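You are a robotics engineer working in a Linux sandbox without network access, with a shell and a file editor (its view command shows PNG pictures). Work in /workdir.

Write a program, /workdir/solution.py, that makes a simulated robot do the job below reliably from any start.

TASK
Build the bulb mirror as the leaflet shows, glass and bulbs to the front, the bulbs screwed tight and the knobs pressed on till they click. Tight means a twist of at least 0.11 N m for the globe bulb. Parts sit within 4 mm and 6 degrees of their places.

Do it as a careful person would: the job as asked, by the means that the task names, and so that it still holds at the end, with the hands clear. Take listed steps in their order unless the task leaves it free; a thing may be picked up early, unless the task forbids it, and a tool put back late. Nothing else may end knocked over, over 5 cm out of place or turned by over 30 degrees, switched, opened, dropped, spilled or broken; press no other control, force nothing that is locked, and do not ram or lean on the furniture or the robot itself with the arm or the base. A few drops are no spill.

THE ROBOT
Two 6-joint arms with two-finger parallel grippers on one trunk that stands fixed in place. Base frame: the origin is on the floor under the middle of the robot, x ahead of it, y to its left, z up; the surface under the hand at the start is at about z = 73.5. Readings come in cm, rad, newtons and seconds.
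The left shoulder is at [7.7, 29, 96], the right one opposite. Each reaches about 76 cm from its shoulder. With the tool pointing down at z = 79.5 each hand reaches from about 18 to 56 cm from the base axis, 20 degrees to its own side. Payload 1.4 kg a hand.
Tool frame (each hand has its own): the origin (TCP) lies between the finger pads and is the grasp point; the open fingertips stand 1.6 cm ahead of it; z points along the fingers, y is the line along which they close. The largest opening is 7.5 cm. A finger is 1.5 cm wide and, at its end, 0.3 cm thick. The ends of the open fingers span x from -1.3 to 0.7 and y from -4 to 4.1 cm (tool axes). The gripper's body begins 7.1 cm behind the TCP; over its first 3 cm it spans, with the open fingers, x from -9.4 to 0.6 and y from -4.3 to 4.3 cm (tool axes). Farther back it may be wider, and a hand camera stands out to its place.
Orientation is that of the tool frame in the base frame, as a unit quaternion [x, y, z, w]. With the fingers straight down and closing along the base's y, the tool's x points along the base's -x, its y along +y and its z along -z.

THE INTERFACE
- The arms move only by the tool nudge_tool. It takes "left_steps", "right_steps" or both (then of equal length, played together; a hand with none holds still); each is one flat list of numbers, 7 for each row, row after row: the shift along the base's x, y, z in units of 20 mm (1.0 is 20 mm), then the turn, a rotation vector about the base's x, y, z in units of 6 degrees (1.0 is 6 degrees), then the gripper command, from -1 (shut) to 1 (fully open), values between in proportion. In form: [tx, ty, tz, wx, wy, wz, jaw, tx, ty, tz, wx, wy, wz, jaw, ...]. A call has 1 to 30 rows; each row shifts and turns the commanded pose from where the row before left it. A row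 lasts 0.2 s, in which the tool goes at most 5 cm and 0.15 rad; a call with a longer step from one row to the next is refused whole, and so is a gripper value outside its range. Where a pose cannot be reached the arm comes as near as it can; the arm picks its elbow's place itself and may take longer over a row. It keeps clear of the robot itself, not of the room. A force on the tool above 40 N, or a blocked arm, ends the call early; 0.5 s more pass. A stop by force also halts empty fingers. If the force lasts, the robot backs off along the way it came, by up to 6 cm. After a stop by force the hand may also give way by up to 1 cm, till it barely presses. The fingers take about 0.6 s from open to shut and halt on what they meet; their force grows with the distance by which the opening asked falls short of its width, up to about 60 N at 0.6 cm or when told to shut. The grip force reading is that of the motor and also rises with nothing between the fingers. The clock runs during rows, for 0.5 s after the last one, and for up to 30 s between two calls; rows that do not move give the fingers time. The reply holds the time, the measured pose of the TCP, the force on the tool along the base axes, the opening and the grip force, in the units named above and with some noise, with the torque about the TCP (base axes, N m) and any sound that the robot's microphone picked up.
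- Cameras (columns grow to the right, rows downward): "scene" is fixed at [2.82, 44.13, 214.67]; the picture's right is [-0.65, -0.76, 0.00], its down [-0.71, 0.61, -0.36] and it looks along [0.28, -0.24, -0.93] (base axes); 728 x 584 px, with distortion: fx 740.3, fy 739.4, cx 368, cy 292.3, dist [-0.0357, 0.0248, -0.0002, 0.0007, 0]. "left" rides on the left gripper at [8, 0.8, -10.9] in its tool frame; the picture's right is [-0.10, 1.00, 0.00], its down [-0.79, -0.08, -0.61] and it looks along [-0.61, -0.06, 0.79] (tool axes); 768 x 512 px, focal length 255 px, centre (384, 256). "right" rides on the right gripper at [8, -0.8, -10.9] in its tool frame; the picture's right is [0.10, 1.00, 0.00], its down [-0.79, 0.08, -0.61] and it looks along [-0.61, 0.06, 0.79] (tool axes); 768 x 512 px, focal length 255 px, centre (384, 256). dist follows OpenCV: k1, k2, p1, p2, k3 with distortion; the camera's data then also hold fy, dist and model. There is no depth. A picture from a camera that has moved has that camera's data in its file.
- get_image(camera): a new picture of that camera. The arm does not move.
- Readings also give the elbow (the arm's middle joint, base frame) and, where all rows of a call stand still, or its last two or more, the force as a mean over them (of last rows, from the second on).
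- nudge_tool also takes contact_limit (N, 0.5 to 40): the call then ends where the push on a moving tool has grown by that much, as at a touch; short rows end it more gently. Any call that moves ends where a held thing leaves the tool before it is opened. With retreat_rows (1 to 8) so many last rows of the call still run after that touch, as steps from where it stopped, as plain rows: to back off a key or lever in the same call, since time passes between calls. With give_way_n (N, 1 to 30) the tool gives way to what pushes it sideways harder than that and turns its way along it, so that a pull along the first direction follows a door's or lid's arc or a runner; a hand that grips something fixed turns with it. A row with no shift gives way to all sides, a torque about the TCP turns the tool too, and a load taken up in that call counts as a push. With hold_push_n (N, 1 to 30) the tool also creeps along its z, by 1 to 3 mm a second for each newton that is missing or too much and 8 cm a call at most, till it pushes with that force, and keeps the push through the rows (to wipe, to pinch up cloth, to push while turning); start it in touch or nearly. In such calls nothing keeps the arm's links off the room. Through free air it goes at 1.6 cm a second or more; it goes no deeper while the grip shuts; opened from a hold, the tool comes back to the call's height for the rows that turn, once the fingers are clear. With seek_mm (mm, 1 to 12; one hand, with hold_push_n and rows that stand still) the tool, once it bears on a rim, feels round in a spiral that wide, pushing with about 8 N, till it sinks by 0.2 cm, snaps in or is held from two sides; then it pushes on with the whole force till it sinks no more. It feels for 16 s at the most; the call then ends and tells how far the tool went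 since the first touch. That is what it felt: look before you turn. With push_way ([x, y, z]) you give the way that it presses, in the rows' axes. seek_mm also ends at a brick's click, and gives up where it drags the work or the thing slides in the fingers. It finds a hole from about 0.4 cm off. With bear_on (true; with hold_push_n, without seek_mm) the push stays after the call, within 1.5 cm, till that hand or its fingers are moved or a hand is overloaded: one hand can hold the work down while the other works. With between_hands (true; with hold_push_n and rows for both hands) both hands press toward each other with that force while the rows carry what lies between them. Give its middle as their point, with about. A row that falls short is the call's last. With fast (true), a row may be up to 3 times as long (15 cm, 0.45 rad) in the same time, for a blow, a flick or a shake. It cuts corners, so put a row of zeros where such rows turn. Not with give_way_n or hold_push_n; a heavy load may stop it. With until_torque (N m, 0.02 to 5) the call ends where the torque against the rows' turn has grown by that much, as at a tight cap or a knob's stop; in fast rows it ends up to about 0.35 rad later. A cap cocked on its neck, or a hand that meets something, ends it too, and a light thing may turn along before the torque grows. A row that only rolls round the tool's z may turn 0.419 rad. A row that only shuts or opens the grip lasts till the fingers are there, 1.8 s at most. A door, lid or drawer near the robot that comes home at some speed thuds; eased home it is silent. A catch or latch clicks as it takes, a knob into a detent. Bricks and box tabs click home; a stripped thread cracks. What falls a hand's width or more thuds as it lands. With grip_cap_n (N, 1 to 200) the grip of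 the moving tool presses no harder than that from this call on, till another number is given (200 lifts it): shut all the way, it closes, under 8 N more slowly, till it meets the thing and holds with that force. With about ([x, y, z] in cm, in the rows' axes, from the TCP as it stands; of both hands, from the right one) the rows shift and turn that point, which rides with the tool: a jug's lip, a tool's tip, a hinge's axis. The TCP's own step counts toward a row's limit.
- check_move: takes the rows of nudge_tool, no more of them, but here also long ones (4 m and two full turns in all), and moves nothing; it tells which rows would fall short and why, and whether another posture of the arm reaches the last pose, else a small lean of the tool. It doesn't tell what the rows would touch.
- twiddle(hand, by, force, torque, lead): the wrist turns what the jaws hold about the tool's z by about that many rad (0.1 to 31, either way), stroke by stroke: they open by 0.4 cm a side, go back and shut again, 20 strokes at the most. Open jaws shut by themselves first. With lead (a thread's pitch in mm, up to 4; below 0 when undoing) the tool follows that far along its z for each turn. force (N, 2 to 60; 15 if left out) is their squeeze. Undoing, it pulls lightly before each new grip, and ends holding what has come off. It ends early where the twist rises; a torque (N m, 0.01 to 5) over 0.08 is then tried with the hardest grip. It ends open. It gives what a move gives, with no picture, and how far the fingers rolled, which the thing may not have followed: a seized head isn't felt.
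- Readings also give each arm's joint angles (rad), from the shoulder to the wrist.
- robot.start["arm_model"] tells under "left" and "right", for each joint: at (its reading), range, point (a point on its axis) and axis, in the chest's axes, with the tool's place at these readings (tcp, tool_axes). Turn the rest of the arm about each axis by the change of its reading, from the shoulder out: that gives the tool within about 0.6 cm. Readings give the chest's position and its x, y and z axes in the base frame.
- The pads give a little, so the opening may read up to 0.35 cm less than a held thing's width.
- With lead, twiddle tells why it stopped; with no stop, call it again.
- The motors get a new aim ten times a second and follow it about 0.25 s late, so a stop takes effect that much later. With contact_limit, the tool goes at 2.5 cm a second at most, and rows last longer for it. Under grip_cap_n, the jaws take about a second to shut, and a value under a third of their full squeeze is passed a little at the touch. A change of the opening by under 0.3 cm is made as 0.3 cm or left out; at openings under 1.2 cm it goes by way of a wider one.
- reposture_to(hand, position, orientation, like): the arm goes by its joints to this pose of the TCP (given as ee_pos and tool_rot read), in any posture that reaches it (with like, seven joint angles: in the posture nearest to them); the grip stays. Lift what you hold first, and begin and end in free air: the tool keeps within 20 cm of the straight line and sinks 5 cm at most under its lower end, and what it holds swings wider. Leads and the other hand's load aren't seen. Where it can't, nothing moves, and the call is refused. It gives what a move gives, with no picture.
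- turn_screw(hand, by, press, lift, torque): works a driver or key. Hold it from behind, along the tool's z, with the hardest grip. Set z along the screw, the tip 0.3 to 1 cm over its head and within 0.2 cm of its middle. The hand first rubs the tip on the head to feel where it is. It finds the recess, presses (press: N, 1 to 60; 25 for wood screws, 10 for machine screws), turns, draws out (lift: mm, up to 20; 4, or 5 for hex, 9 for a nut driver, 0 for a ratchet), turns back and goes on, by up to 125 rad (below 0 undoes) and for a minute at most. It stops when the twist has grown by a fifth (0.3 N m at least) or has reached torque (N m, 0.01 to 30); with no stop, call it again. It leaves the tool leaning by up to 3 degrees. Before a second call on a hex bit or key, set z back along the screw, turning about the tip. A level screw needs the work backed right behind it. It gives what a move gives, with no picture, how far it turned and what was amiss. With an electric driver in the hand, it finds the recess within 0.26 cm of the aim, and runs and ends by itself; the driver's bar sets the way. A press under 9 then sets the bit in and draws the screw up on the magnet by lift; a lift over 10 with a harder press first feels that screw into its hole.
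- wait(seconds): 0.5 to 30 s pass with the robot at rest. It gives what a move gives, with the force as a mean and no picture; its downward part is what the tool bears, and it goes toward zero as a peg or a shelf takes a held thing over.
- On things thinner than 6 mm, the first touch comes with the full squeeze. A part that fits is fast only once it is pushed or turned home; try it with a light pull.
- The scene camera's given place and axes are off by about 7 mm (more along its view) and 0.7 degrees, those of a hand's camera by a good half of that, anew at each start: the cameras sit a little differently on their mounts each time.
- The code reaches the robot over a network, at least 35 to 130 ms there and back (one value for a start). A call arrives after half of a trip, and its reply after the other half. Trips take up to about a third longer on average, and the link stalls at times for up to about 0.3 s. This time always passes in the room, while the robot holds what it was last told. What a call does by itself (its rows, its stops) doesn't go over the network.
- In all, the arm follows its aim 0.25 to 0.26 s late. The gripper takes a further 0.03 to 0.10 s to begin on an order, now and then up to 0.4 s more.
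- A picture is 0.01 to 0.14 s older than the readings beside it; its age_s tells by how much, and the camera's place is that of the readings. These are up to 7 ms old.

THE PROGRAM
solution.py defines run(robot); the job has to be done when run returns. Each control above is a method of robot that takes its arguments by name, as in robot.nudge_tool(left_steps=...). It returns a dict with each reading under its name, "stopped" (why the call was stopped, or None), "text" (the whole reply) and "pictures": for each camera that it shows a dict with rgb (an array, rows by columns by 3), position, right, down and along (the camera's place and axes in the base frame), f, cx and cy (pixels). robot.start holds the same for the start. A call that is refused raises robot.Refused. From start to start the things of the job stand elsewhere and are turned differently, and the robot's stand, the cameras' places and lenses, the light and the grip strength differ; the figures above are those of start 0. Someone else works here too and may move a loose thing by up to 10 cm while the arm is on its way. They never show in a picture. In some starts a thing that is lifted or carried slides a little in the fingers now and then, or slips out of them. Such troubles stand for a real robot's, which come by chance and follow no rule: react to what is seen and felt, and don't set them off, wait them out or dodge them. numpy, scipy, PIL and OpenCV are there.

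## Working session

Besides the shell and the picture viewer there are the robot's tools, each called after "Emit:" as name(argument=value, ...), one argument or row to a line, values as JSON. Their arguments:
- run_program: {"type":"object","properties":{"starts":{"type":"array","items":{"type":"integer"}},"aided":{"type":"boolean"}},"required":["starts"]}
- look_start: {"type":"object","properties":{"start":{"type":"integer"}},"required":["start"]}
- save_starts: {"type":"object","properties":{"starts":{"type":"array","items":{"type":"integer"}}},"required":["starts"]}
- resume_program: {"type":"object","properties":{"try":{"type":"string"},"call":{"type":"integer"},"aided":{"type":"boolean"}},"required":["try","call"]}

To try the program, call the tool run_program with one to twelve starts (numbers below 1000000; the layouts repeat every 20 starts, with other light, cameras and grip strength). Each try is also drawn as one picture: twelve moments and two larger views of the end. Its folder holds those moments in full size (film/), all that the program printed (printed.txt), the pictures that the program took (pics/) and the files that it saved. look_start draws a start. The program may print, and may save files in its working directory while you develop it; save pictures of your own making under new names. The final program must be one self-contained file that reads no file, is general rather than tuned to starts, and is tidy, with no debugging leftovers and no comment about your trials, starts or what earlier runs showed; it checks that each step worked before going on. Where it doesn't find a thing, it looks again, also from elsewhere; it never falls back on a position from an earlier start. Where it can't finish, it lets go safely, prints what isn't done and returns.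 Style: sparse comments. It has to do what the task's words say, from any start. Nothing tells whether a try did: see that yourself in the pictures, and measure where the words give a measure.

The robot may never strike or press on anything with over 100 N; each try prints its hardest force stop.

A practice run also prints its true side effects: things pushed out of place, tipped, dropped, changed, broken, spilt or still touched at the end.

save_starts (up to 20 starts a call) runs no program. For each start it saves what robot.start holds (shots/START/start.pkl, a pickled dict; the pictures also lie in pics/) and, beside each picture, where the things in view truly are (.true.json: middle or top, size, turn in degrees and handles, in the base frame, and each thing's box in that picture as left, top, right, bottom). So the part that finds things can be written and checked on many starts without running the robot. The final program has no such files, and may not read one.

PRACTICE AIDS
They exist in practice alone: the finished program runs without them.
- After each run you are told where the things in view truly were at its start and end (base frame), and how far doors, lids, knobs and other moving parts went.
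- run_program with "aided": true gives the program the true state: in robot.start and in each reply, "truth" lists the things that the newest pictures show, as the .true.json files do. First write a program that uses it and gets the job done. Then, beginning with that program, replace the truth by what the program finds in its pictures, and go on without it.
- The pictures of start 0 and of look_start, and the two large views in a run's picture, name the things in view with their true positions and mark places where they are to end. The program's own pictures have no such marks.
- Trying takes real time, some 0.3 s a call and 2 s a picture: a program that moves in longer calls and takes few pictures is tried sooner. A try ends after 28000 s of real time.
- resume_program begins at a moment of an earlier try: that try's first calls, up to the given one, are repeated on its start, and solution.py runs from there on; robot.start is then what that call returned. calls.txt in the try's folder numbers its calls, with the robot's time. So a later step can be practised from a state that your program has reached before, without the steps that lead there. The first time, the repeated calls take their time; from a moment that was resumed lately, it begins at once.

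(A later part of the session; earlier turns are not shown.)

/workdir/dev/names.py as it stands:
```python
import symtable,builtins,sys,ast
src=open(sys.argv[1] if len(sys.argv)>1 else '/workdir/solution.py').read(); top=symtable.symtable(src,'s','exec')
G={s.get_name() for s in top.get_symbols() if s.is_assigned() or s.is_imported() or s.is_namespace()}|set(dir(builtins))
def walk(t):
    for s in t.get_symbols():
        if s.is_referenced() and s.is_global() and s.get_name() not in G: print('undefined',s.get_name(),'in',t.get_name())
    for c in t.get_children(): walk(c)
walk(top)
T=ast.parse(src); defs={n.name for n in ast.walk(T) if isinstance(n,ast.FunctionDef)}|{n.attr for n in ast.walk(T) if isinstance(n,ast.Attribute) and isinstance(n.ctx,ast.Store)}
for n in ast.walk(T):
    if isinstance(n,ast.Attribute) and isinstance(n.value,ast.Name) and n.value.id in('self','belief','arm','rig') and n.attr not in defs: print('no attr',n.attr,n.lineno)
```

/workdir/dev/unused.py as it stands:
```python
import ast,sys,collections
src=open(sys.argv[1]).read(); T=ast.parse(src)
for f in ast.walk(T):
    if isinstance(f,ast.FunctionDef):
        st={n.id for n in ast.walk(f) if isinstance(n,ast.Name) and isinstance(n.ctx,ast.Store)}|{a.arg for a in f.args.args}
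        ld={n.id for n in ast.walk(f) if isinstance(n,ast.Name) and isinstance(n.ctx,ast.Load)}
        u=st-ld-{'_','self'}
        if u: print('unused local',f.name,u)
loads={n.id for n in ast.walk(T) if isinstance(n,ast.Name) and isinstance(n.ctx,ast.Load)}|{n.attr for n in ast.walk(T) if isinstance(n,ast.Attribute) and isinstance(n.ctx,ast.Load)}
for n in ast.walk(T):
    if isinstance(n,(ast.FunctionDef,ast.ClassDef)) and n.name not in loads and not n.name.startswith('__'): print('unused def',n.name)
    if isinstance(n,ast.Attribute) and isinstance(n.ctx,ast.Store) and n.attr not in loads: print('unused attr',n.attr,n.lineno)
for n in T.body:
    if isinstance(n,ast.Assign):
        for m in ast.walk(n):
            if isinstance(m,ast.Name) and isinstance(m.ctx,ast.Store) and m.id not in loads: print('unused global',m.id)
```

```bash
cd /workdir && cp dev/final_b.py solution.py && cmp solution.py dev/final_b.py && echo restored && python dev/names.py solution.py; python dev/unused.py solution.py; awk 'length>120' solution.py | wc -l; sed -n 1,38p solution.py; tail -60 solution.py
```

```text
restored
0
"""Builds the bulb mirror with two arms, guided by the hand cameras. Lengths are in cm."""
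import itertools
from contextlib import suppress

import cv2
import numpy as np
from scipy.spatial.distance import cdist
from scipy.spatial.transform import Rotation

DEG = np.pi / 180
X, Y, Z = np.eye(3)
EYE = np.eye(4)
TABLE = 73.5


class Failed(Exception):
    """A step could not be done."""


class Blocked(Failed):
    """An arm cannot get somewhere."""


class NoPlan(Failed):
    """No grasp or place serves."""


class Bumped(Failed):
    """An arm has met something unforeseen."""


class Missing(Failed):
    """A part cannot be found anywhere."""


class Hopeless(Exception):
    """It isn't safe or possible to go on."""

    def straighten(self):
        """Stands the finished frame upright where it leans in the play of its posts."""
        if not any(self.resume(seat) for seat in self.seats[:-3:-1]):
            raise NoPlan('no hand can stand the frame upright')

    def build(self):
        self.survey()
        self.assemble()

    def assemble(self):
        """Fits the parts in their order; a second round makes good what the inspection finds amiss."""
        for _ in range(2):
            for seat in self.seats:
                if not self.persist(lambda: self.fill(seat), lambda: seat.done) and seat.kind not in SMALL:
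                    return
                if seat.kind in ('pane', 'rail'):
                    self.restore(self.bulb_tray if seat.kind == 'pane' else self.frame_tray)
            self.persist(self.inspect, lambda: False, 1)
            if all(seat.done for seat in self.seats):
                if not self.persist(self.straighten, self.upright, 2):
                    self.flaws.append('the frame leans')
                return

    def unload(self, arm):
        """Lowers a part that has no better place until it rests on something, and lets go."""
        thing = self.held(arm)
        arm.anchor()
        self.line(arm, move(Z * (TABLE + 1 - arm.pose()[2, 3])) @ arm.pose(), contact_limit=8)
        self.belief.put(thing, None, thing.pose(), spread(0.5, 5))
        self.let_go(arm, arm.gap + 0.3)

    def stand_down(self):
        """Puts down what is held, slides the trays back and takes the hands clear."""
        for arm in self.belief.arms:
            with suppress(Hopeless):
                self.persist(lambda: self.put_back(arm), lambda: not self.held(arm), 2)
            if self.held(arm):
                self.unload(arm)
        for tray in self.trays:
            with suppress(Hopeless):
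                self.restore(tray)
            if self.offset(tray) > 5:
                self.flaws.append(f'the {tray.kind} is not back in its place')
        for arm in self.free_arms():
            try:
                self.park(arm)
            except Failed:
                self.back_off()


def run(robot):
    builder = Builder(robot)
    for stage in (builder.build, builder.stand_down):
        try:
            stage()
        except Exception as trouble:
            print(f'Stopped: {trouble}.')
    missing = ', '.join(seat.kind for seat in builder.seats if not seat.done)
    undone = ([f'still to fit: {missing}'] if missing else []) + builder.flaws
    print('Not done: ' + '; '.join(undone) + '.' if undone else 'The mirror is built.')
```

View /workdir/runs/040_start191/film.png

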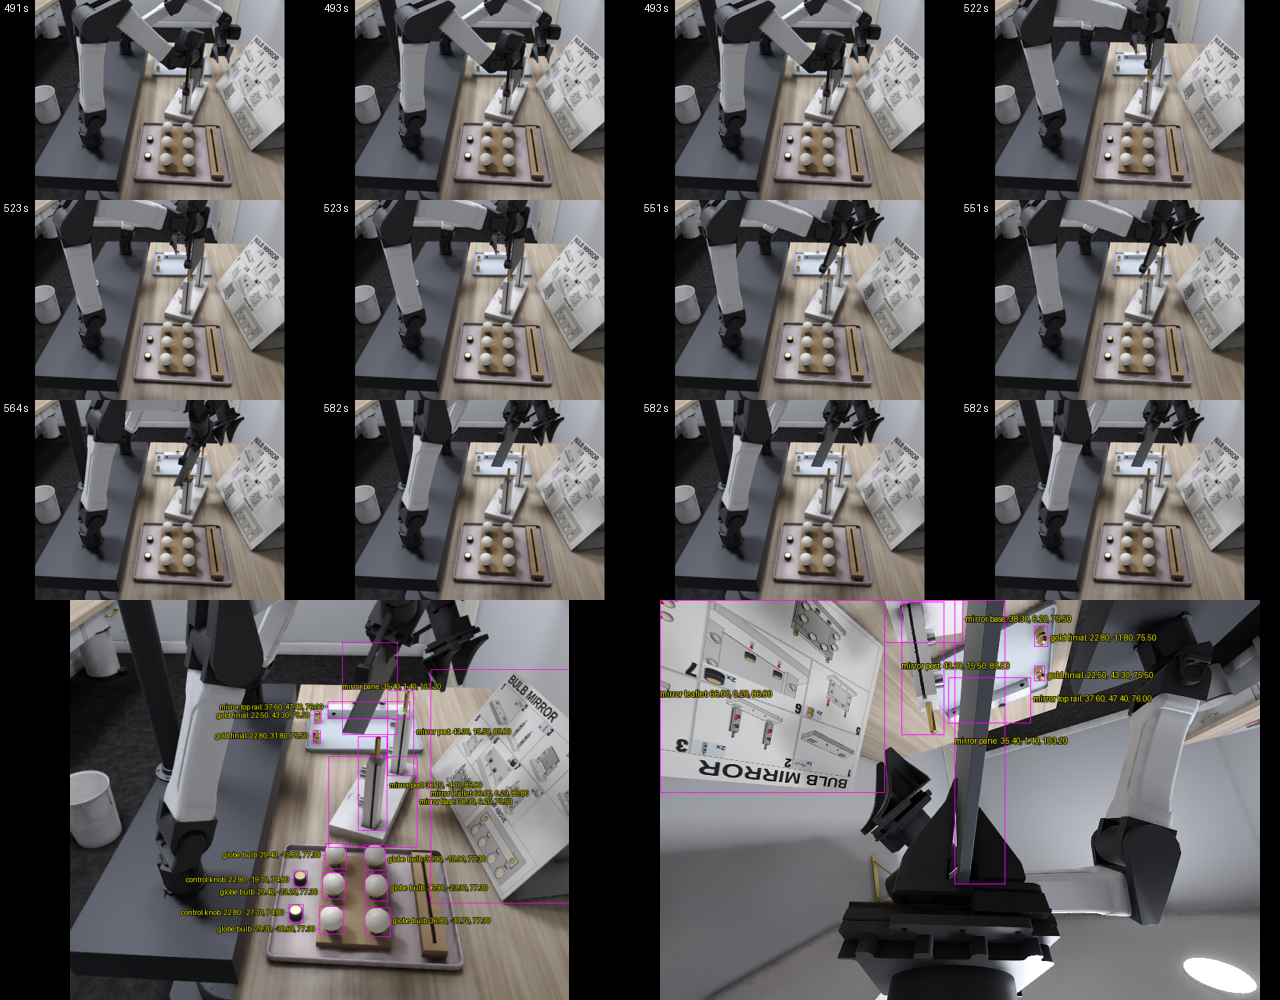

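Emit:
run_program(
  starts=[201,203,206,207,209,210,212,214,215,217],
  aided=false,
)

```text
start 201: the program ran to its end; ended at 4050 s after 1661 calls; force stops 0; side effects: none; picture: runs/041_start201/film.png
truly, at the start (base frame, cm): mirror base middle [34.9, 12.2, 75.5], turned 24.0 degrees; mirror post middle [40.0, 44.9, 76.0], turned -90.0 degrees; mirror post middle [37.0, 37.7, 76.0], turned -82.0 degrees; mirror top rail middle [39.4, 52.8, 76.0], turned 0.0 degrees; gold finial middle [23.2, 45.6, 75.5], turned 33.0 degrees; gold finial middle [41.3, 28.5, 75.1], turned 26.0 degrees; mirror pane middle [46.0, -20.0, 82.1], turned -92.0 degrees; globe bulb middle [29.3, -12.0, 77.3], turned -92.0 degrees; globe bulb middle [29.0, -19.4, 77.3], turned -92.0 degrees; globe bulb middle [28.8, -26.7, 77.3], turned -92.0 degrees; globe bulb middle [36.8, -12.2, 77.3], turned -92.0 degrees; globe bulb middle [36.5, -19.6, 77.3], turned -92.0 degrees; globe bulb middle [36.3, -27.0, 77.3], turned -92.0 degrees; control knob middle [22.7, -15.1, 74.8], turned -92.0 degrees; control knob middle [22.4, -23.1, 74.8], turned -92.0 degrees; bulb tray middle [34.5, -19.5, 74.8], turned -92.0 degrees
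truly, at the end (base frame, cm): mirror base middle [44.2, 11.1, 75.5], turned -72.0 degrees; mirror post middle [48.7, 1.5, 87.9], turned -70.0 degrees; mirror post middle [42.1, 21.9, 86.0], turned -72.0 degrees; mirror top rail middle [45.0, 12.3, 95.5], turned -72.0 degrees; gold finial middle [42.2, 22.6, 98.1], turned -12.0 degrees; gold finial middle [48.6, 2.9, 99.8], turned 17.0 degrees; mirror pane middle [46.4, 12.1, 84.6], turned -72.0 degrees; globe bulb middle [38.1, 20.8, 88.7], turned 110.0 degrees; globe bulb middle [45.2, -0.4, 83.1], turned 111.0 degrees; globe bulb middle [38.4, 20.5, 81.1], turned 111.0 degrees; globe bulb middle [33.4, -2.1, 76.1], turned -121.0 degrees; globe bulb middle [36.5, -19.6, 77.3], turned -92.0 degrees; globe bulb middle [36.2, -27.0, 77.3], turned -92.0 degrees; control knob middle [42.5, 6.5, 77.5], turned -164.0 degrees; control knob middle [40.2, 13.9, 77.5], turned -164.0 degrees; frame parts tray middle [37.2, 45.2, 74.3], turned -90.0 degrees
Not done: still to fit: post, bulb, bulb, bulb.

start 203: the program ran to its end; ended at 1961 s after 1052 calls; force stops 0; side effects: none; picture: runs/041_start203/film.png
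truly, at the start (base frame, cm): mirror base middle [34.5, 0.7, 75.5], turned -122.0 degrees; mirror post middle [34.8, 37.4, 76.0], turned 97.0 degrees; mirror post middle [37.6, 28.6, 76.0], turned -92.0 degrees; mirror top rail middle [37.5, 44.2, 76.0], turned -2.0 degrees; gold finial middle [28.5, 19.5, 75.1], turned 168.0 degrees; gold finial middle [40.7, 19.4, 75.1], turned 154.0 degrees; mirror pane middle [47.5, -31.1, 82.1], turned -91.0 degrees; globe bulb middle [30.7, -23.3, 77.3], turned -91.0 degrees; globe bulb middle [30.6, -30.7, 77.3], turned -91.0 degrees; globe bulb middle [30.4, -38.1, 77.3], turned -91.0 degrees; globe bulb middle [38.2, -23.4, 77.3], turned -91.0 degrees; globe bulb middle [38.1, -30.8, 77.3], turned -91.0 degrees; globe bulb middle [37.9, -38.2, 77.3], turned -91.0 degrees; control knob middle [23.5, -28.2, 74.8], turned 92.0 degrees; control knob middle [23.7, -32.6, 74.8], turned 80.0 degrees; bulb tray middle [36.1, -30.8, 74.8], turned -91.0 degrees
truly, at the end (base frame, cm): mirror base middle [48.1, 0.9, 75.5], turned -91.0 degrees; mirror post middle [49.8, 11.3, 85.8], turned -91.0 degrees; mirror post middle [49.6, -9.6, 85.8], turned -91.0 degrees; mirror top rail middle [49.7, 0.8, 94.3], turned -91.0 degrees; gold finial middle [50.2, -9.7, 97.7], turned 77.0 degrees; gold finial middle [50.5, 11.4, 97.7], turned 118.0 degrees; mirror pane middle [50.7, 0.8, 84.4], turned -90.0 degrees; globe bulb middle [45.7, 11.4, 88.7], turned 89.0 degrees; globe bulb middle [45.5, -9.6, 81.1], turned 89.0 degrees; globe bulb middle [45.7, 11.4, 81.1], turned -91.0 degrees; globe bulb middle [45.6, -3.1, 94.3], turned 89.0 degrees; globe bulb middle [45.7, 4.9, 94.3], turned 89.0 degrees; globe bulb middle [45.5, -9.6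, 88.7], turned 89.0 degrees; control knob middle [45.2, 4.8, 77.5], turned -134.0 degrees; control knob middle [45.1, -3.0, 77.5], turned -42.0 degrees; frame parts tray middle [35.1, 36.7, 74.3], turned -92.0 degrees
The mirror is built.

start 206: the program ran to its end; ended at 1998 s after 1029 calls; force stops 0; side effects: none; picture: runs/041_start206/film.png
truly, at the start (base frame, cm): mirror base middle [52.6, -3.0, 75.5], turned -169.0 degrees; mirror post middle [52.3, 29.5, 76.0], turned -95.0 degrees; mirror post middle [51.6, 21.8, 76.0], turned -95.0 degrees; mirror top rail middle [52.3, 37.4, 76.0], turned -5.0 degrees; gold finial middle [37.3, 29.6, 75.5], turned 129.0 degrees; gold finial middle [38.4, 13.1, 75.1], turned 157.0 degrees; mirror pane middle [61.8, -34.5, 82.1], turned -90.0 degrees; globe bulb middle [44.8, -27.1, 77.3], turned -90.0 degrees; globe bulb middle [44.8, -34.5, 77.3], turned -90.0 degrees; globe bulb middle [44.8, -41.9, 77.3], turned -90.0 degrees; globe bulb middle [52.3, -27.1, 77.3], turned -90.0 degrees; globe bulb middle [52.3, -34.5, 77.3], turned -90.0 degrees; globe bulb middle [52.3, -41.9, 77.3], turned -90.0 degrees; control knob middle [38.4, -32.2, 74.8], turned 82.0 degrees; control knob middle [38.3, -38.5, 74.8], turned -90.0 degrees; frame parts tray middle [49.5, 30.0, 74.3], turned -95.0 degrees
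truly, at the end (base frame, cm): mirror base middle [61.9, -4.2, 75.5], turned -93.0 degrees; mirror post middle [62.9, -14.8, 85.8], turned -93.0 degrees; mirror post middle [64.0, 6.2, 85.8], turned -93.0 degrees; mirror top rail middle [63.5, -4.3, 94.3], turned -93.0 degrees; gold finial middle [64.7, 6.2, 97.7], turned 32.0 degrees; gold finial middle [63.6, -14.8, 97.7], turned 117.0 degrees; mirror pane middle [64.5, -4.3, 84.4], turned -93.0 degrees; globe bulb middle [59.9, 6.4, 88.7], turned 87.0 degrees; globe bulb middle [58.9, -14.6, 81.1], turned 87.0 degrees; globe bulb middle [59.9, 6.4, 81.1], turned 87.0 degrees; globe bulb middle [59.2, -8.0, 94.3], turned 87.0 degrees; globe bulb middle [59.6, 0.0, 94.3], turned 87.0 degrees; globe bulb middle [58.9, -14.6, 88.7], turned 87.0 degrees; control knob middle [58.7, -8.0, 77.5], turned 37.0 degrees; control knob middle [59.1, -0.2, 77.5], turned -108.0 degrees; bulb tray middle [50.2, -34.5, 74.8], turned -90.0 degrees
The mirror is built.

start 207: the program ran to its end; ended at 2282 s after 1202 calls; force stops 0; side effects: none; picture: runs/041_start207/film.png
truly, at the start (base frame, cm): mirror base middle [51.5, 9.5, 75.5], turned 176.0 degrees; mirror post middle [53.8, 45.6, 76.0], turned -88.0 degrees; mirror post middle [54.1, 37.9, 76.0], turned -88.0 degrees; mirror top rail middle [52.9, 53.5, 76.0], turned 2.0 degrees; gold finial middle [37.8, 49.4, 75.5], turned -88.0 degrees; gold finial middle [53.7, 29.1, 75.1], turned -156.0 degrees; mirror pane middle [62.1, -18.4, 82.1], turned -92.0 degrees; globe bulb middle [45.4, -10.5, 77.3], turned -92.0 degrees; globe bulb middle [45.1, -17.9, 77.3], turned -92.0 degrees; globe bulb middle [44.9, -25.3, 77.3], turned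 -92.0 degrees; globe bulb middle [52.9, -10.7, 77.3], turned -92.0 degrees; globe bulb middle [52.6, -18.1, 77.3], turned -92.0 degrees; globe bulb middle [52.4, -25.5, 77.3], turned -92.0 degrees; control knob middle [38.8, -13.7, 74.8], turned -92.0 degrees; control knob middle [38.5, -21.7, 74.8], turned -92.0 degrees; frame parts tray middle [51.0, 45.8, 74.3], turned -88.0 degrees
truly, at the end (base frame, cm): mirror base middle [59.0, 10.5, 75.5], turned -93.0 degrees; mirror post middle [61.1, 20.9, 85.8], turned -93.0 degrees; mirror post middle [60.0, -0.1, 85.8], turned -93.0 degrees; mirror top rail middle [60.6, 10.4, 94.3], turned 87.0 degrees; gold finial middle [61.8, 20.8, 97.7], turned -102.0 degrees; gold finial middle [60.7, -0.1, 97.7], turned -153.0 degrees; mirror pane middle [61.6, 10.3, 84.4], turned -93.0 degrees; globe bulb middle [57.0, 21.1, 81.1], turned -93.0 degrees; globe bulb middle [57.0, 21.1, 88.7], turned -93.0 degrees; globe bulb middle [55.9, 0.2, 81.1], turned 87.0 degrees; globe bulb middle [56.3, 6.6, 94.3], turned 87.0 degrees; globe bulb middle [56.7, 14.6, 94.3], turned 87.0 degrees; globe bulb middle [55.9, 0.2, 88.7], turned 87.0 degrees; control knob middle [55.8, 6.7, 77.5], turned 40.0 degrees; control knob middle [56.2, 14.5, 77.5], turned -109.0 degrees; frame parts tray middle [51.1, 45.9, 74.3], turned -88.0 degrees
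The mirror is built.

start 209: the program ran to its end; ended at 309 s after 171 calls; force stops 0; side effects: none; picture: runs/041_start209/film.png
truly, at the start (base frame, cm): mirror base middle [46.5, 12.1, 75.5], turned -76.0 degrees; mirror post middle [48.5, 44.7, 76.0], turned -82.0 degrees; mirror post middle [49.5, 37.1, 76.0], turned -82.0 degrees; mirror top rail middle [46.8, 52.5, 76.0], turned 8.0 degrees; gold finial middle [33.6, 43.4, 75.5], turned 29.0 degrees; gold finial middle [33.6, 36.1, 75.5], turned -21.0 degrees; mirror pane middle [56.1, -18.6, 82.1], turned -90.0 degrees; globe bulb middle [39.1, -11.2, 77.3], turned -90.0 degrees; globe bulb middle [39.1, -18.6, 77.3], turned -90.0 degrees; globe bulb middle [39.1, -26.0, 77.3], turned -90.0 degrees; globe bulb middle [46.6, -11.2, 77.3], turned -90.0 degrees; globe bulb middle [46.6, -18.6, 77.3], turned -90.0 degrees; globe bulb middle [46.6, -26.0, 77.3], turned -90.0 degrees; control knob middle [32.6, -14.7, 74.8], turned -90.0 degrees; control knob middle [32.6, -22.7, 74.8], turned -90.0 degrees; bulb tray middle [44.6, -18.6, 74.8], turned -90.0 degrees
truly, at the end (base frame, cm): mirror base middle [46.8, 12.7, 75.5], turned -62.0 degrees; mirror post middle [43.2, 22.7, 85.9], turned -62.0 degrees; mirror post middle [53.1, 4.2, 85.8], turned -62.0 degrees; mirror top rail middle [47.4, 52.5, 76.0], turned 7.0 degrees; gold finial middle [34.1, 43.5, 75.5], turned 29.0 degrees; gold finial middle [34.1, 36.1, 75.5], turned -21.0 degrees; mirror pane middle [49.6, -35.4, 75.2], turned -98.0 degrees; globe bulb middle [39.0, -11.2, 77.3], turned -90.0 degrees; globe bulb middle [39.0, -18.6, 77.3], turned -90.0 degrees; globe bulb middle [38.6, -25.1, 77.2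], turned -92.0 degrees; globe bulb middle [46.5, -11.2, 77.3], turned -90.0 degrees; globe bulb middle [45.6, -18.3, 77.2], turned -91.0 degrees; globe bulb middle [45.2, -22.7, 76.9], turned -62.0 degrees; control knob middle [32.5, -14.7, 74.8], turned -90.0 degrees; control knob middle [32.5, -22.7, 74.8], turned -90.0 degrees; frame parts tray middle [46.1, 44.6, 74.3], turned -83.0 degrees
Not done: still to fit: pane, rail, finial, finial, knob, knob, bulb, bulb, bulb, bulb, bulb, bulb.

start 210: the program ran to its end; ended at 1812 s after 896 calls; force stops 0; side effects: none; picture: runs/041_start210/film.png
truly, at the start (base frame, cm): mirror base middle [36.3, -2.8, 75.5], turned 156.0 degrees; mirror post middle [37.4, 31.8, 76.0], turned -90.0 degrees; mirror post middle [41.5, 25.7, 76.2], turned -95.0 degrees; mirror top rail middle [36.7, 39.7, 76.0], turned 0.0 degrees; gold finial middle [22.9, 23.0, 75.5], turned 100.0 degrees; gold finial middle [21.5, 37.5, 75.5], turned 6.0 degrees; mirror pane middle [46.3, -29.0, 82.1], turned -90.0 degrees; globe bulb middle [29.4, -21.5, 77.3], turned -90.0 degrees; globe bulb middle [29.3, -28.9, 77.3], turned -90.0 degrees; globe bulb middle [29.3, -36.3, 77.3], turned -90.0 degrees; globe bulb middle [36.9, -21.6, 77.3], turned -90.0 degrees; globe bulb middle [36.8, -29.0, 77.3], turned -90.0 degrees; globe bulb middle [36.8, -36.4, 77.3], turned -90.0 degrees; control knob middle [21.7, -26.2, 74.8], turned 105.0 degrees; control knob middle [22.8, -32.9, 74.8], turned -90.0 degrees; bulb tray middle [34.8, -29.0, 74.8], turned -90.0 degrees
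truly, at the end (base frame, cm): mirror base middle [46.8, 1.3, 75.5], turned -91.0 degrees; mirror post middle [48.1, -9.3, 85.8], turned -91.0 degrees; mirror post middle [48.5, 11.7, 85.8], turned -91.0 degrees; mirror top rail middle [48.2, 1.2, 94.3], turned -91.0 degrees; gold finial middle [48.7, -9.3, 97.7], turned 59.0 degrees; gold finial middle [49.1, 11.7, 97.7], turned -114.0 degrees; mirror pane middle [49.3, 1.2, 84.4], turned -91.0 degrees; globe bulb middle [44.4, 11.8, 88.7], turned 89.0 degrees; globe bulb middle [44.1, -9.2, 81.1], turned 89.0 degrees; globe bulb middle [44.4, 11.8, 81.1], turned 89.0 degrees; globe bulb middle [44.1, -2.7, 94.3], turned 89.0 degrees; globe bulb middle [44.3, 5.3, 94.3], turned 89.0 degrees; globe bulb middle [44.1, -9.2, 88.7], turned 89.0 degrees; control knob middle [43.8, 5.2, 77.5], turned 164.0 degrees; control knob middle [43.7, -2.6, 77.5], turned -31.0 degrees; frame parts tray middle [34.5, 32.1, 74.3], turned -90.0 degrees
The mirror is built.

start 212: the program ran to its end; ended at 1919 s after 943 calls; force stops 0; side effects: none; picture: runs/041_start212/film.png
truly, at the start (base frame, cm): mirror base middle [41.7, 4.9, 75.5], turned 154.0 degrees; mirror post middle [44.5, 39.7, 76.0], turned -87.0 degrees; mirror post middle [45.0, 32.1, 76.0], turned -87.0 degrees; mirror top rail middle [43.4, 47.6, 76.0], turned 3.0 degrees; gold finial middle [28.5, 43.1, 75.5], turned -87.0 degrees; gold finial middle [28.1, 38.7, 75.5], turned 44.0 degrees; mirror pane middle [51.8, -24.5, 82.1], turned -90.0 degrees; globe bulb middle [34.8, -17.1, 77.3], turned -90.0 degrees; globe bulb middle [34.8, -24.5, 77.3], turned -90.0 degrees; globe bulb middle [34.8, -31.9, 77.3], turned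 -90.0 degrees; globe bulb middle [42.3, -17.1, 77.3], turned -90.0 degrees; globe bulb middle [42.3, -24.5, 77.3], turned -90.0 degrees; globe bulb middle [42.3, -31.9, 77.3], turned -90.0 degrees; control knob middle [28.3, -20.5, 74.8], turned -90.0 degrees; control knob middle [26.3, -26.6, 74.8], turned -138.0 degrees; frame parts tray middle [41.7, 39.9, 74.3], turned -87.0 degrees
truly, at the end (base frame, cm): mirror base middle [50.8, 3.9, 75.5], turned -83.0 degrees; mirror post middle [51.1, 14.5, 85.8], turned -83.0 degrees; mirror post middle [53.6, -6.3, 85.8], turned -83.0 degrees; mirror top rail middle [52.4, 4.1, 94.3], turned -83.0 degrees; gold finial middle [54.3, -6.3, 97.7], turned -113.0 degrees; gold finial middle [51.7, 14.6, 97.7], turned 141.0 degrees; mirror pane middle [53.4, 4.2, 84.4], turned -83.0 degrees; globe bulb middle [47.0, 14.0, 88.7], turned 97.0 degrees; globe bulb middle [49.6, -6.8, 81.1], turned 97.0 degrees; globe bulb middle [47.0, 14.0, 81.1], turned 97.0 degrees; globe bulb middle [48.9, -0.4, 94.3], turned 97.0 degrees; globe bulb middle [47.9, 7.6, 94.3], turned 97.0 degrees; globe bulb middle [49.6, -6.8, 88.7], turned 97.0 degrees; control knob middle [47.4, 7.4, 77.5], turned -22.0 degrees; control knob middle [48.3, -0.3, 77.5], turned 19.0 degrees; frame parts tray middle [41.7, 39.9, 74.3], turned -87.0 degrees
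The mirror is built.

start 214: the program ran to its end; ended at 1893 s after 978 calls; force stops 0; side effects: none; picture: runs/041_start214/film.png
truly, at the start (base frame, cm): mirror base middle [36.0, -4.3, 75.5], turned -87.0 degrees; mirror post middle [39.7, 28.5, 76.0], turned -91.0 degrees; mirror post middle [39.5, 20.8, 76.0], turned -91.0 degrees; mirror top rail middle [39.2, 36.4, 76.0], turned -1.0 degrees; gold finial middle [23.9, 33.1, 75.5], turned -91.0 degrees; gold finial middle [23.4, 28.7, 75.5], turned 94.0 degrees; mirror pane middle [46.8, -34.9, 82.1], turned -92.0 degrees; globe bulb middle [30.1, -27.0, 77.3], turned -92.0 degrees; globe bulb middle [29.8, -34.4, 77.3], turned -92.0 degrees; globe bulb middle [29.6, -41.8, 77.3], turned -92.0 degrees; globe bulb middle [37.6, -27.3, 77.3], turned -92.0 degrees; globe bulb middle [37.3, -34.7, 77.3], turned -92.0 degrees; globe bulb middle [37.1, -42.0, 77.3], turned -92.0 degrees; control knob middle [23.5, -30.2, 74.8], turned -92.0 degrees; control knob middle [23.2, -38.2, 74.8], turned -92.0 degrees; bulb tray middle [35.3, -34.6, 74.8], turned -92.0 degrees
truly, at the end (base frame, cm): mirror base middle [46.0, -6.0, 75.5], turned -103.0 degrees; mirror post middle [45.2, -16.6, 85.8], turned -103.0 degrees; mirror post middle [49.9, 3.9, 85.8], turned -103.0 degrees; mirror top rail middle [47.6, -6.3, 94.3], turned -103.0 degrees; gold finial middle [50.6, 3.8, 97.7], turned 158.0 degrees; gold finial middle [45.9, -16.7, 97.7], turned 93.0 degrees; mirror pane middle [48.6, -6.5, 84.4], turned -103.0 degrees; globe bulb middle [46.0, 4.8, 88.7], turned 77.0 degrees; globe bulb middle [41.3, -15.7, 81.1], turned 77.0 degrees; globe bulb middle [46.0, 4.8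, 81.1], turned -103.0 degrees; globe bulb middle [42.8, -9.3, 94.3], turned 77.0 degrees; globe bulb middle [44.6, -1.5, 94.3], turned 77.0 degrees; globe bulb middle [41.3, -15.7, 88.7], turned 77.0 degrees; control knob middle [44.0, -1.6, 77.5], turned 30.0 degrees; control knob middle [42.2, -9.2, 77.5], turned -9.0 degrees; bulb tray middle [35.3, -34.6, 74.8], turned -92.0 degrees
The mirror is built.

start 215: the program ran to its end; ended at 1941 s after 1020 calls; force stops 0; side effects: none; picture: runs/041_start215/film.png
truly, at the start (base frame, cm): mirror base middle [45.0, 3.6, 75.5], turned 52.0 degrees; mirror post middle [47.6, 35.5, 76.0], turned -87.0 degrees; mirror post middle [48.0, 27.8, 76.0], turned -87.0 degrees; mirror top rail middle [46.6, 43.4, 76.0], turned 3.0 degrees; gold finial middle [31.6, 39.0, 75.5], turned -87.0 degrees; gold finial middle [32.0, 31.0, 75.5], turned -87.0 degrees; mirror pane middle [56.8, -29.5, 82.1], turned -90.0 degrees; globe bulb middle [39.8, -22.1, 77.3], turned -90.0 degrees; globe bulb middle [39.8, -29.5, 77.3], turned -90.0 degrees; globe bulb middle [39.8, -36.9, 77.3], turned -90.0 degrees; globe bulb middle [47.3, -22.1, 77.3], turned -90.0 degrees; globe bulb middle [47.3, -29.5, 77.3], turned -90.0 degrees; globe bulb middle [47.3, -36.9, 77.3], turned -90.0 degrees; control knob middle [31.5, -27.3, 74.8], turned 175.0 degrees; control knob middle [33.3, -33.5, 74.8], turned -90.0 degrees; frame parts tray middle [44.8, 35.7, 74.3], turned -87.0 degrees
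truly, at the end (base frame, cm): mirror base middle [49.3, -0.7, 75.5], turned -103.0 degrees; mirror post middle [48.4, -11.2, 85.8], turned -103.0 degrees; mirror post middle [53.2, 9.2, 85.8], turned -103.0 degrees; mirror top rail middle [50.8, -1.0, 94.3], turned -103.0 degrees; gold finial middle [49.1, -11.4, 97.7], turned -103.0 degrees; gold finial middle [53.9, 9.1, 97.7], turned 167.0 degrees; mirror pane middle [51.8, -1.2, 84.4], turned -103.0 degrees; globe bulb middle [49.2, 10.1, 88.7], turned 77.0 degrees; globe bulb middle [44.4, -10.3, 81.1], turned 77.0 degrees; globe bulb middle [49.2, 10.1, 81.1], turned 77.0 degrees; globe bulb middle [46.0, -4.0, 94.3], turned 77.0 degrees; globe bulb middle [47.8, 3.8, 94.3], turned 77.0 degrees; globe bulb middle [44.4, -10.3, 88.7], turned 77.0 degrees; control knob middle [45.5, -3.8, 77.5], turned -167.0 degrees; control knob middle [47.2, 3.8, 77.5], turned -58.0 degrees; frame parts tray middle [45.1, 35.7, 74.3], turned -87.0 degrees
The mirror is built.

start 217: the program ran to its end; ended at 229 s after 112 calls; force stops 0; side effects: none; picture: runs/041_start217/film.png
truly, at the start (base frame, cm): mirror base middle [36.2, -0.7, 75.5], turned -22.0 degrees; mirror post middle [36.9, 36.8, 76.0], turned -94.0 degrees; mirror post middle [34.1, 28.1, 76.0], turned -90.0 degrees; mirror top rail middle [36.7, 44.7, 76.0], turned -4.0 degrees; gold finial middle [23.8, 18.8, 75.1], turned 152.0 degrees; gold finial middle [31.3, 18.6, 75.1], turned -6.0 degrees; mirror pane middle [46.8, -29.5, 82.1], turned -90.0 degrees; globe bulb middle [29.8, -22.1, 77.3], turned -90.0 degrees; globe bulb middle [29.8, -29.5, 77.3], turned -90.0 degrees; globe bulb middle [29.8, -36.9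, 77.3], turned -90.0 degrees; globe bulb middle [37.3, -22.1, 77.3], turned -90.0 degrees; globe bulb middle [37.3, -29.5, 77.3], turned -90.0 degrees; globe bulb middle [37.3, -36.9, 77.3], turned -90.0 degrees; control knob middle [23.3, -25.5, 74.8], turned -90.0 degrees; control knob middle [23.3, -33.5, 74.8], turned -90.0 degrees; bulb tray middle [35.3, -29.5, 74.8], turned -90.0 degrees
truly, at the end (base frame, cm): mirror base middle [38.9, 0.4, 75.5], turned -101.0 degrees; mirror post middle [38.3, -10.2, 85.9], turned -101.0 degrees; mirror post middle [34.1, 28.1, 76.0], turned -90.0 degrees; mirror top rail middle [36.7, 44.7, 76.0], turned -4.0 degrees; gold finial middle [23.8, 18.8, 75.1], turned 152.0 degrees; gold finial middle [31.3, 18.6, 75.1], turned -6.0 degrees; mirror pane middle [46.8, -29.5, 82.1], turned -90.0 degrees; globe bulb middle [29.8, -22.1, 77.3], turned -90.0 degrees; globe bulb middle [29.8, -29.5, 77.3], turned -90.0 degrees; globe bulb middle [29.8, -36.9, 77.3], turned -90.0 degrees; globe bulb middle [37.3, -22.1, 77.3], turned -90.0 degrees; globe bulb middle [37.3, -29.5, 77.3], turned -90.0 degrees; globe bulb middle [37.3, -36.9, 77.3], turned -90.0 degrees; control knob middle [23.3, -25.5, 74.8], turned -90.0 degrees; control knob middle [23.3, -33.5, 74.8], turned -90.0 degrees; frame parts tray middle [34.0, 37.3, 74.3], turned -94.0 degrees
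Not done: still to fit: post, pane, rail, finial, finial, knob, knob, bulb, bulb, bulb, bulb, bulb, bulb.
```

```bash
cd /workdir && cmp solution.py dev/final_b.py && echo same; for s in 217 209; do echo == $s; cat runs/041_start$s/printed.txt; tail -32 runs/041_start$s/calls.txt | cut -c1-170; ls runs/041_start$s/pics | tail -12 | tr '\n' ' '; done; cat runs/041_start201/printed.txt; grep -n "def persist" -A42 solution.py; grep -n "def relocate" -A40 solution.py
```

```text
same
== 217
Not done: still to fit: post, pane, rail, finial, finial, knob, knob, bulb, bulb, bulb, bulb, bulb, bulb.
81 150.1 s get_image
82 152.1 s nudge_tool
83 153.5 s nudge_tool
84 155.7 s nudge_tool
85 155.7 s get_image
86 160.8 s nudge_tool
87 160.8 s get_image
88 163.0 s nudge_tool
89 169.5 s nudge_tool
90 169.5 s get_image
91 171.0 s nudge_tool
92 171.1 s get_image
93 171.3 s get_image
94 172.7 s nudge_tool
95 173.9 s nudge_tool
96 175.0 s nudge_tool
97 179.4 s nudge_tool
98 181.1 s nudge_tool
99 182.7 s nudge_tool
100 184.0 s nudge_tool
101 185.4 s nudge_tool
102 189.5 s nudge_tool
103 191.1 s nudge_tool
104 192.0 s nudge_tool
105 192.1 s get_image
106 193.0 s nudge_tool
107 194.9 s nudge_tool
108 197.9 s nudge_tool
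109 198.0 s get_image
110 202.0 s nudge_tool
111 225.4 s nudge_tool
112 229.4 s nudge_tool
108_left.json 108_left.png 112_right.json 112_right.png 114_left.json 114_left.png 115_right.json 115_right.png 129_right.json 129_right.png 133_left.json 133_left.png == 209
Not done: still to fit: pane, rail, finial, finial, knob, knob, bulb, bulb, bulb, bulb, bulb, bulb.
140 251.6 s nudge_tool
141 251.7 s get_image
142 253.1 s nudge_tool
143 258.7 s nudge_tool
144 264.1 s nudge_tool
145 264.1 s get_image
146 266.1 s nudge_tool
147 266.2 s get_image
148 268.3 s nudge_tool
149 269.5 s nudge_tool
150 270.7 s nudge_tool
151 272.9 s nudge_tool
152 272.9 s get_image
153 275.0 s nudge_tool
154 276.6 s nudge_tool
155 277.6 s nudge_tool
156 278.6 s nudge_tool
157 284.9 s nudge_tool
158 285.0 s get_image
159 287.1 s nudge_tool
160 287.2 s get_image
161 289.5 s nudge_tool
162 290.5 s nudge_tool
163 292.3 s nudge_tool
164 294.1 s nudge_tool
165 295.6 s nudge_tool
166 296.8 s nudge_tool
167 297.8 s nudge_tool
168 300.0 s nudge_tool
169 300.1 s get_image
170 304.8 s nudge_tool
171 308.8 s nudge_tool
174_right.json 174_right.png 177_right.json 177_right.png 182_right.json 182_right.png 189_left.json 189_left.png 191_left.json 191_left.png 201_left.json 201_left.png Not done: still to fit: post, bulb, bulb, bulb.
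2974:    def persist(self, task, done, tries=9):
2975-        """Repeats a task, dealing with what went wrong, until it is done."""
2976-        trouble = None
2977-        for left in range(tries, -1, -1):
2978-            try:
2979-                if isinstance(trouble, Lost):
2980-                    self.recover(trouble.thing, trouble.dropped)
2981-                elif trouble:
2982-                    self.back_off()
2983-                if left and not done():
2984-                    task()
2985-                if done():
2986-                    return True
2987-                trouble = None
2988-            except Missing:
2989-                return False
2990-            except Bumped as error:
2991-                trouble, self.bumps = Lost(self.base), self.bumps + 1
2992-                if self.bumps > 2:
2993-                    raise Hopeless('the arms keep meeting things') from error
2994-            except Failed as error:
2995-                trouble = error
2996-        return done()
2997-
2998-    def inspect(self):
2999-        """Looks the finished mirror over; raises Lost for a part that isn't in its place."""
3000-        unseen = [seat for seat in self.seats if seat.done]
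3001-        for k in range(6):
3002-            if k > 1 and not unseen:
3003-                return
3004-            arm = self.belief.arms[k % 2]
3005-            points = [apply(self.seat_pose(s), Z * (1 if s.kind in SMALL else 2)) for s in unseen or self.seats]
3006-            front = -self.base.pose()[:3, 1]
3007-            self.watch(arm, np.array(points) + 2.5 * front, near=(22, 32), rate=lambda u: u @ front)
3008-            view = self.look(arm)
3009-            unseen = [seat for seat in unseen if not self.in_seat(view, seat)]
3010-        if unseen:
3011-            raise Lost(unseen[0].thing)
3012-
3013-    def upright(self):
3014-        return abs(self.set_back(self.seats[-1])) < 0.33
3015-
3016-    def straighten(self):
2900:    def relocate(self, seat):
2901-        """Moves the base to where the hands can work on it; a bare base that falls short gets a new plan."""
2902-        for _ in range(3):
2903-            way, served = self.choose_stand([s for s in self.seats[self.seats.index(seat):] if not s.done])
2904-            if len(way) > 1:
2905-                self.clear_way(way, {seat.kind for seat in served})
2906-                self.slide_base(way[-1])
2907-                seat.misfits = 0
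2908-            self.served = served
2909-            if self.seats[0].done or norm(planar(inv(self.base.pose()) @ way[-1])) < 2:
2910-                return
2911-
2912-    def slide_base(self, goal):
2913-        for slack in (0.4, 1.3, 1.5, 2.0, 2.6, 2.6):
2914-            if self.seats[0].done:
2915-                push = self.plan_push(goal)
2916-                if push is None:
2917-                    return
2918-                self.shove(*push)
2919-            elif norm(planar(inv(self.base.pose()) @ goal)) > slack:
2920-                rest = self.drag_way(goal, [])
2921-                if rest is None or not self.can_move(rest):
2922-                    return
2923-                self.drag(self.base, rest)
2924-
2925-    def fill(self, seat):
2926-        """Does one step of the leaflet, from whatever state the last attempt has left."""
2927-        self.retrying, seat.attempts = seat.attempts > 0, seat.attempts + 1
2928-        for arm in self.belief.arms:
2929-            if self.held(arm):
2930-                try:
2931-                    return self.fit(arm, seat, self.held(arm))
2932-                except NoPlan:
2933-                    self.put_back(arm)
2934-                    self.served, seat.misfits = [], seat.misfits + 1
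2935-        if seat.thing:
2936-            return self.resume(seat) or self.relocate(seat)
2937-        if not self.loose(seat.kind):
2938-            thing = next((t for t in self.belief.things if t.kind == seat.kind and not t.known), None)
2939-            if thing is None or thing.kind not in PATTERNS or not self.seek([thing], thing.origin[:3, 3], 14):
2940-                raise Missing(f'a {seat.kind} is missing')
```

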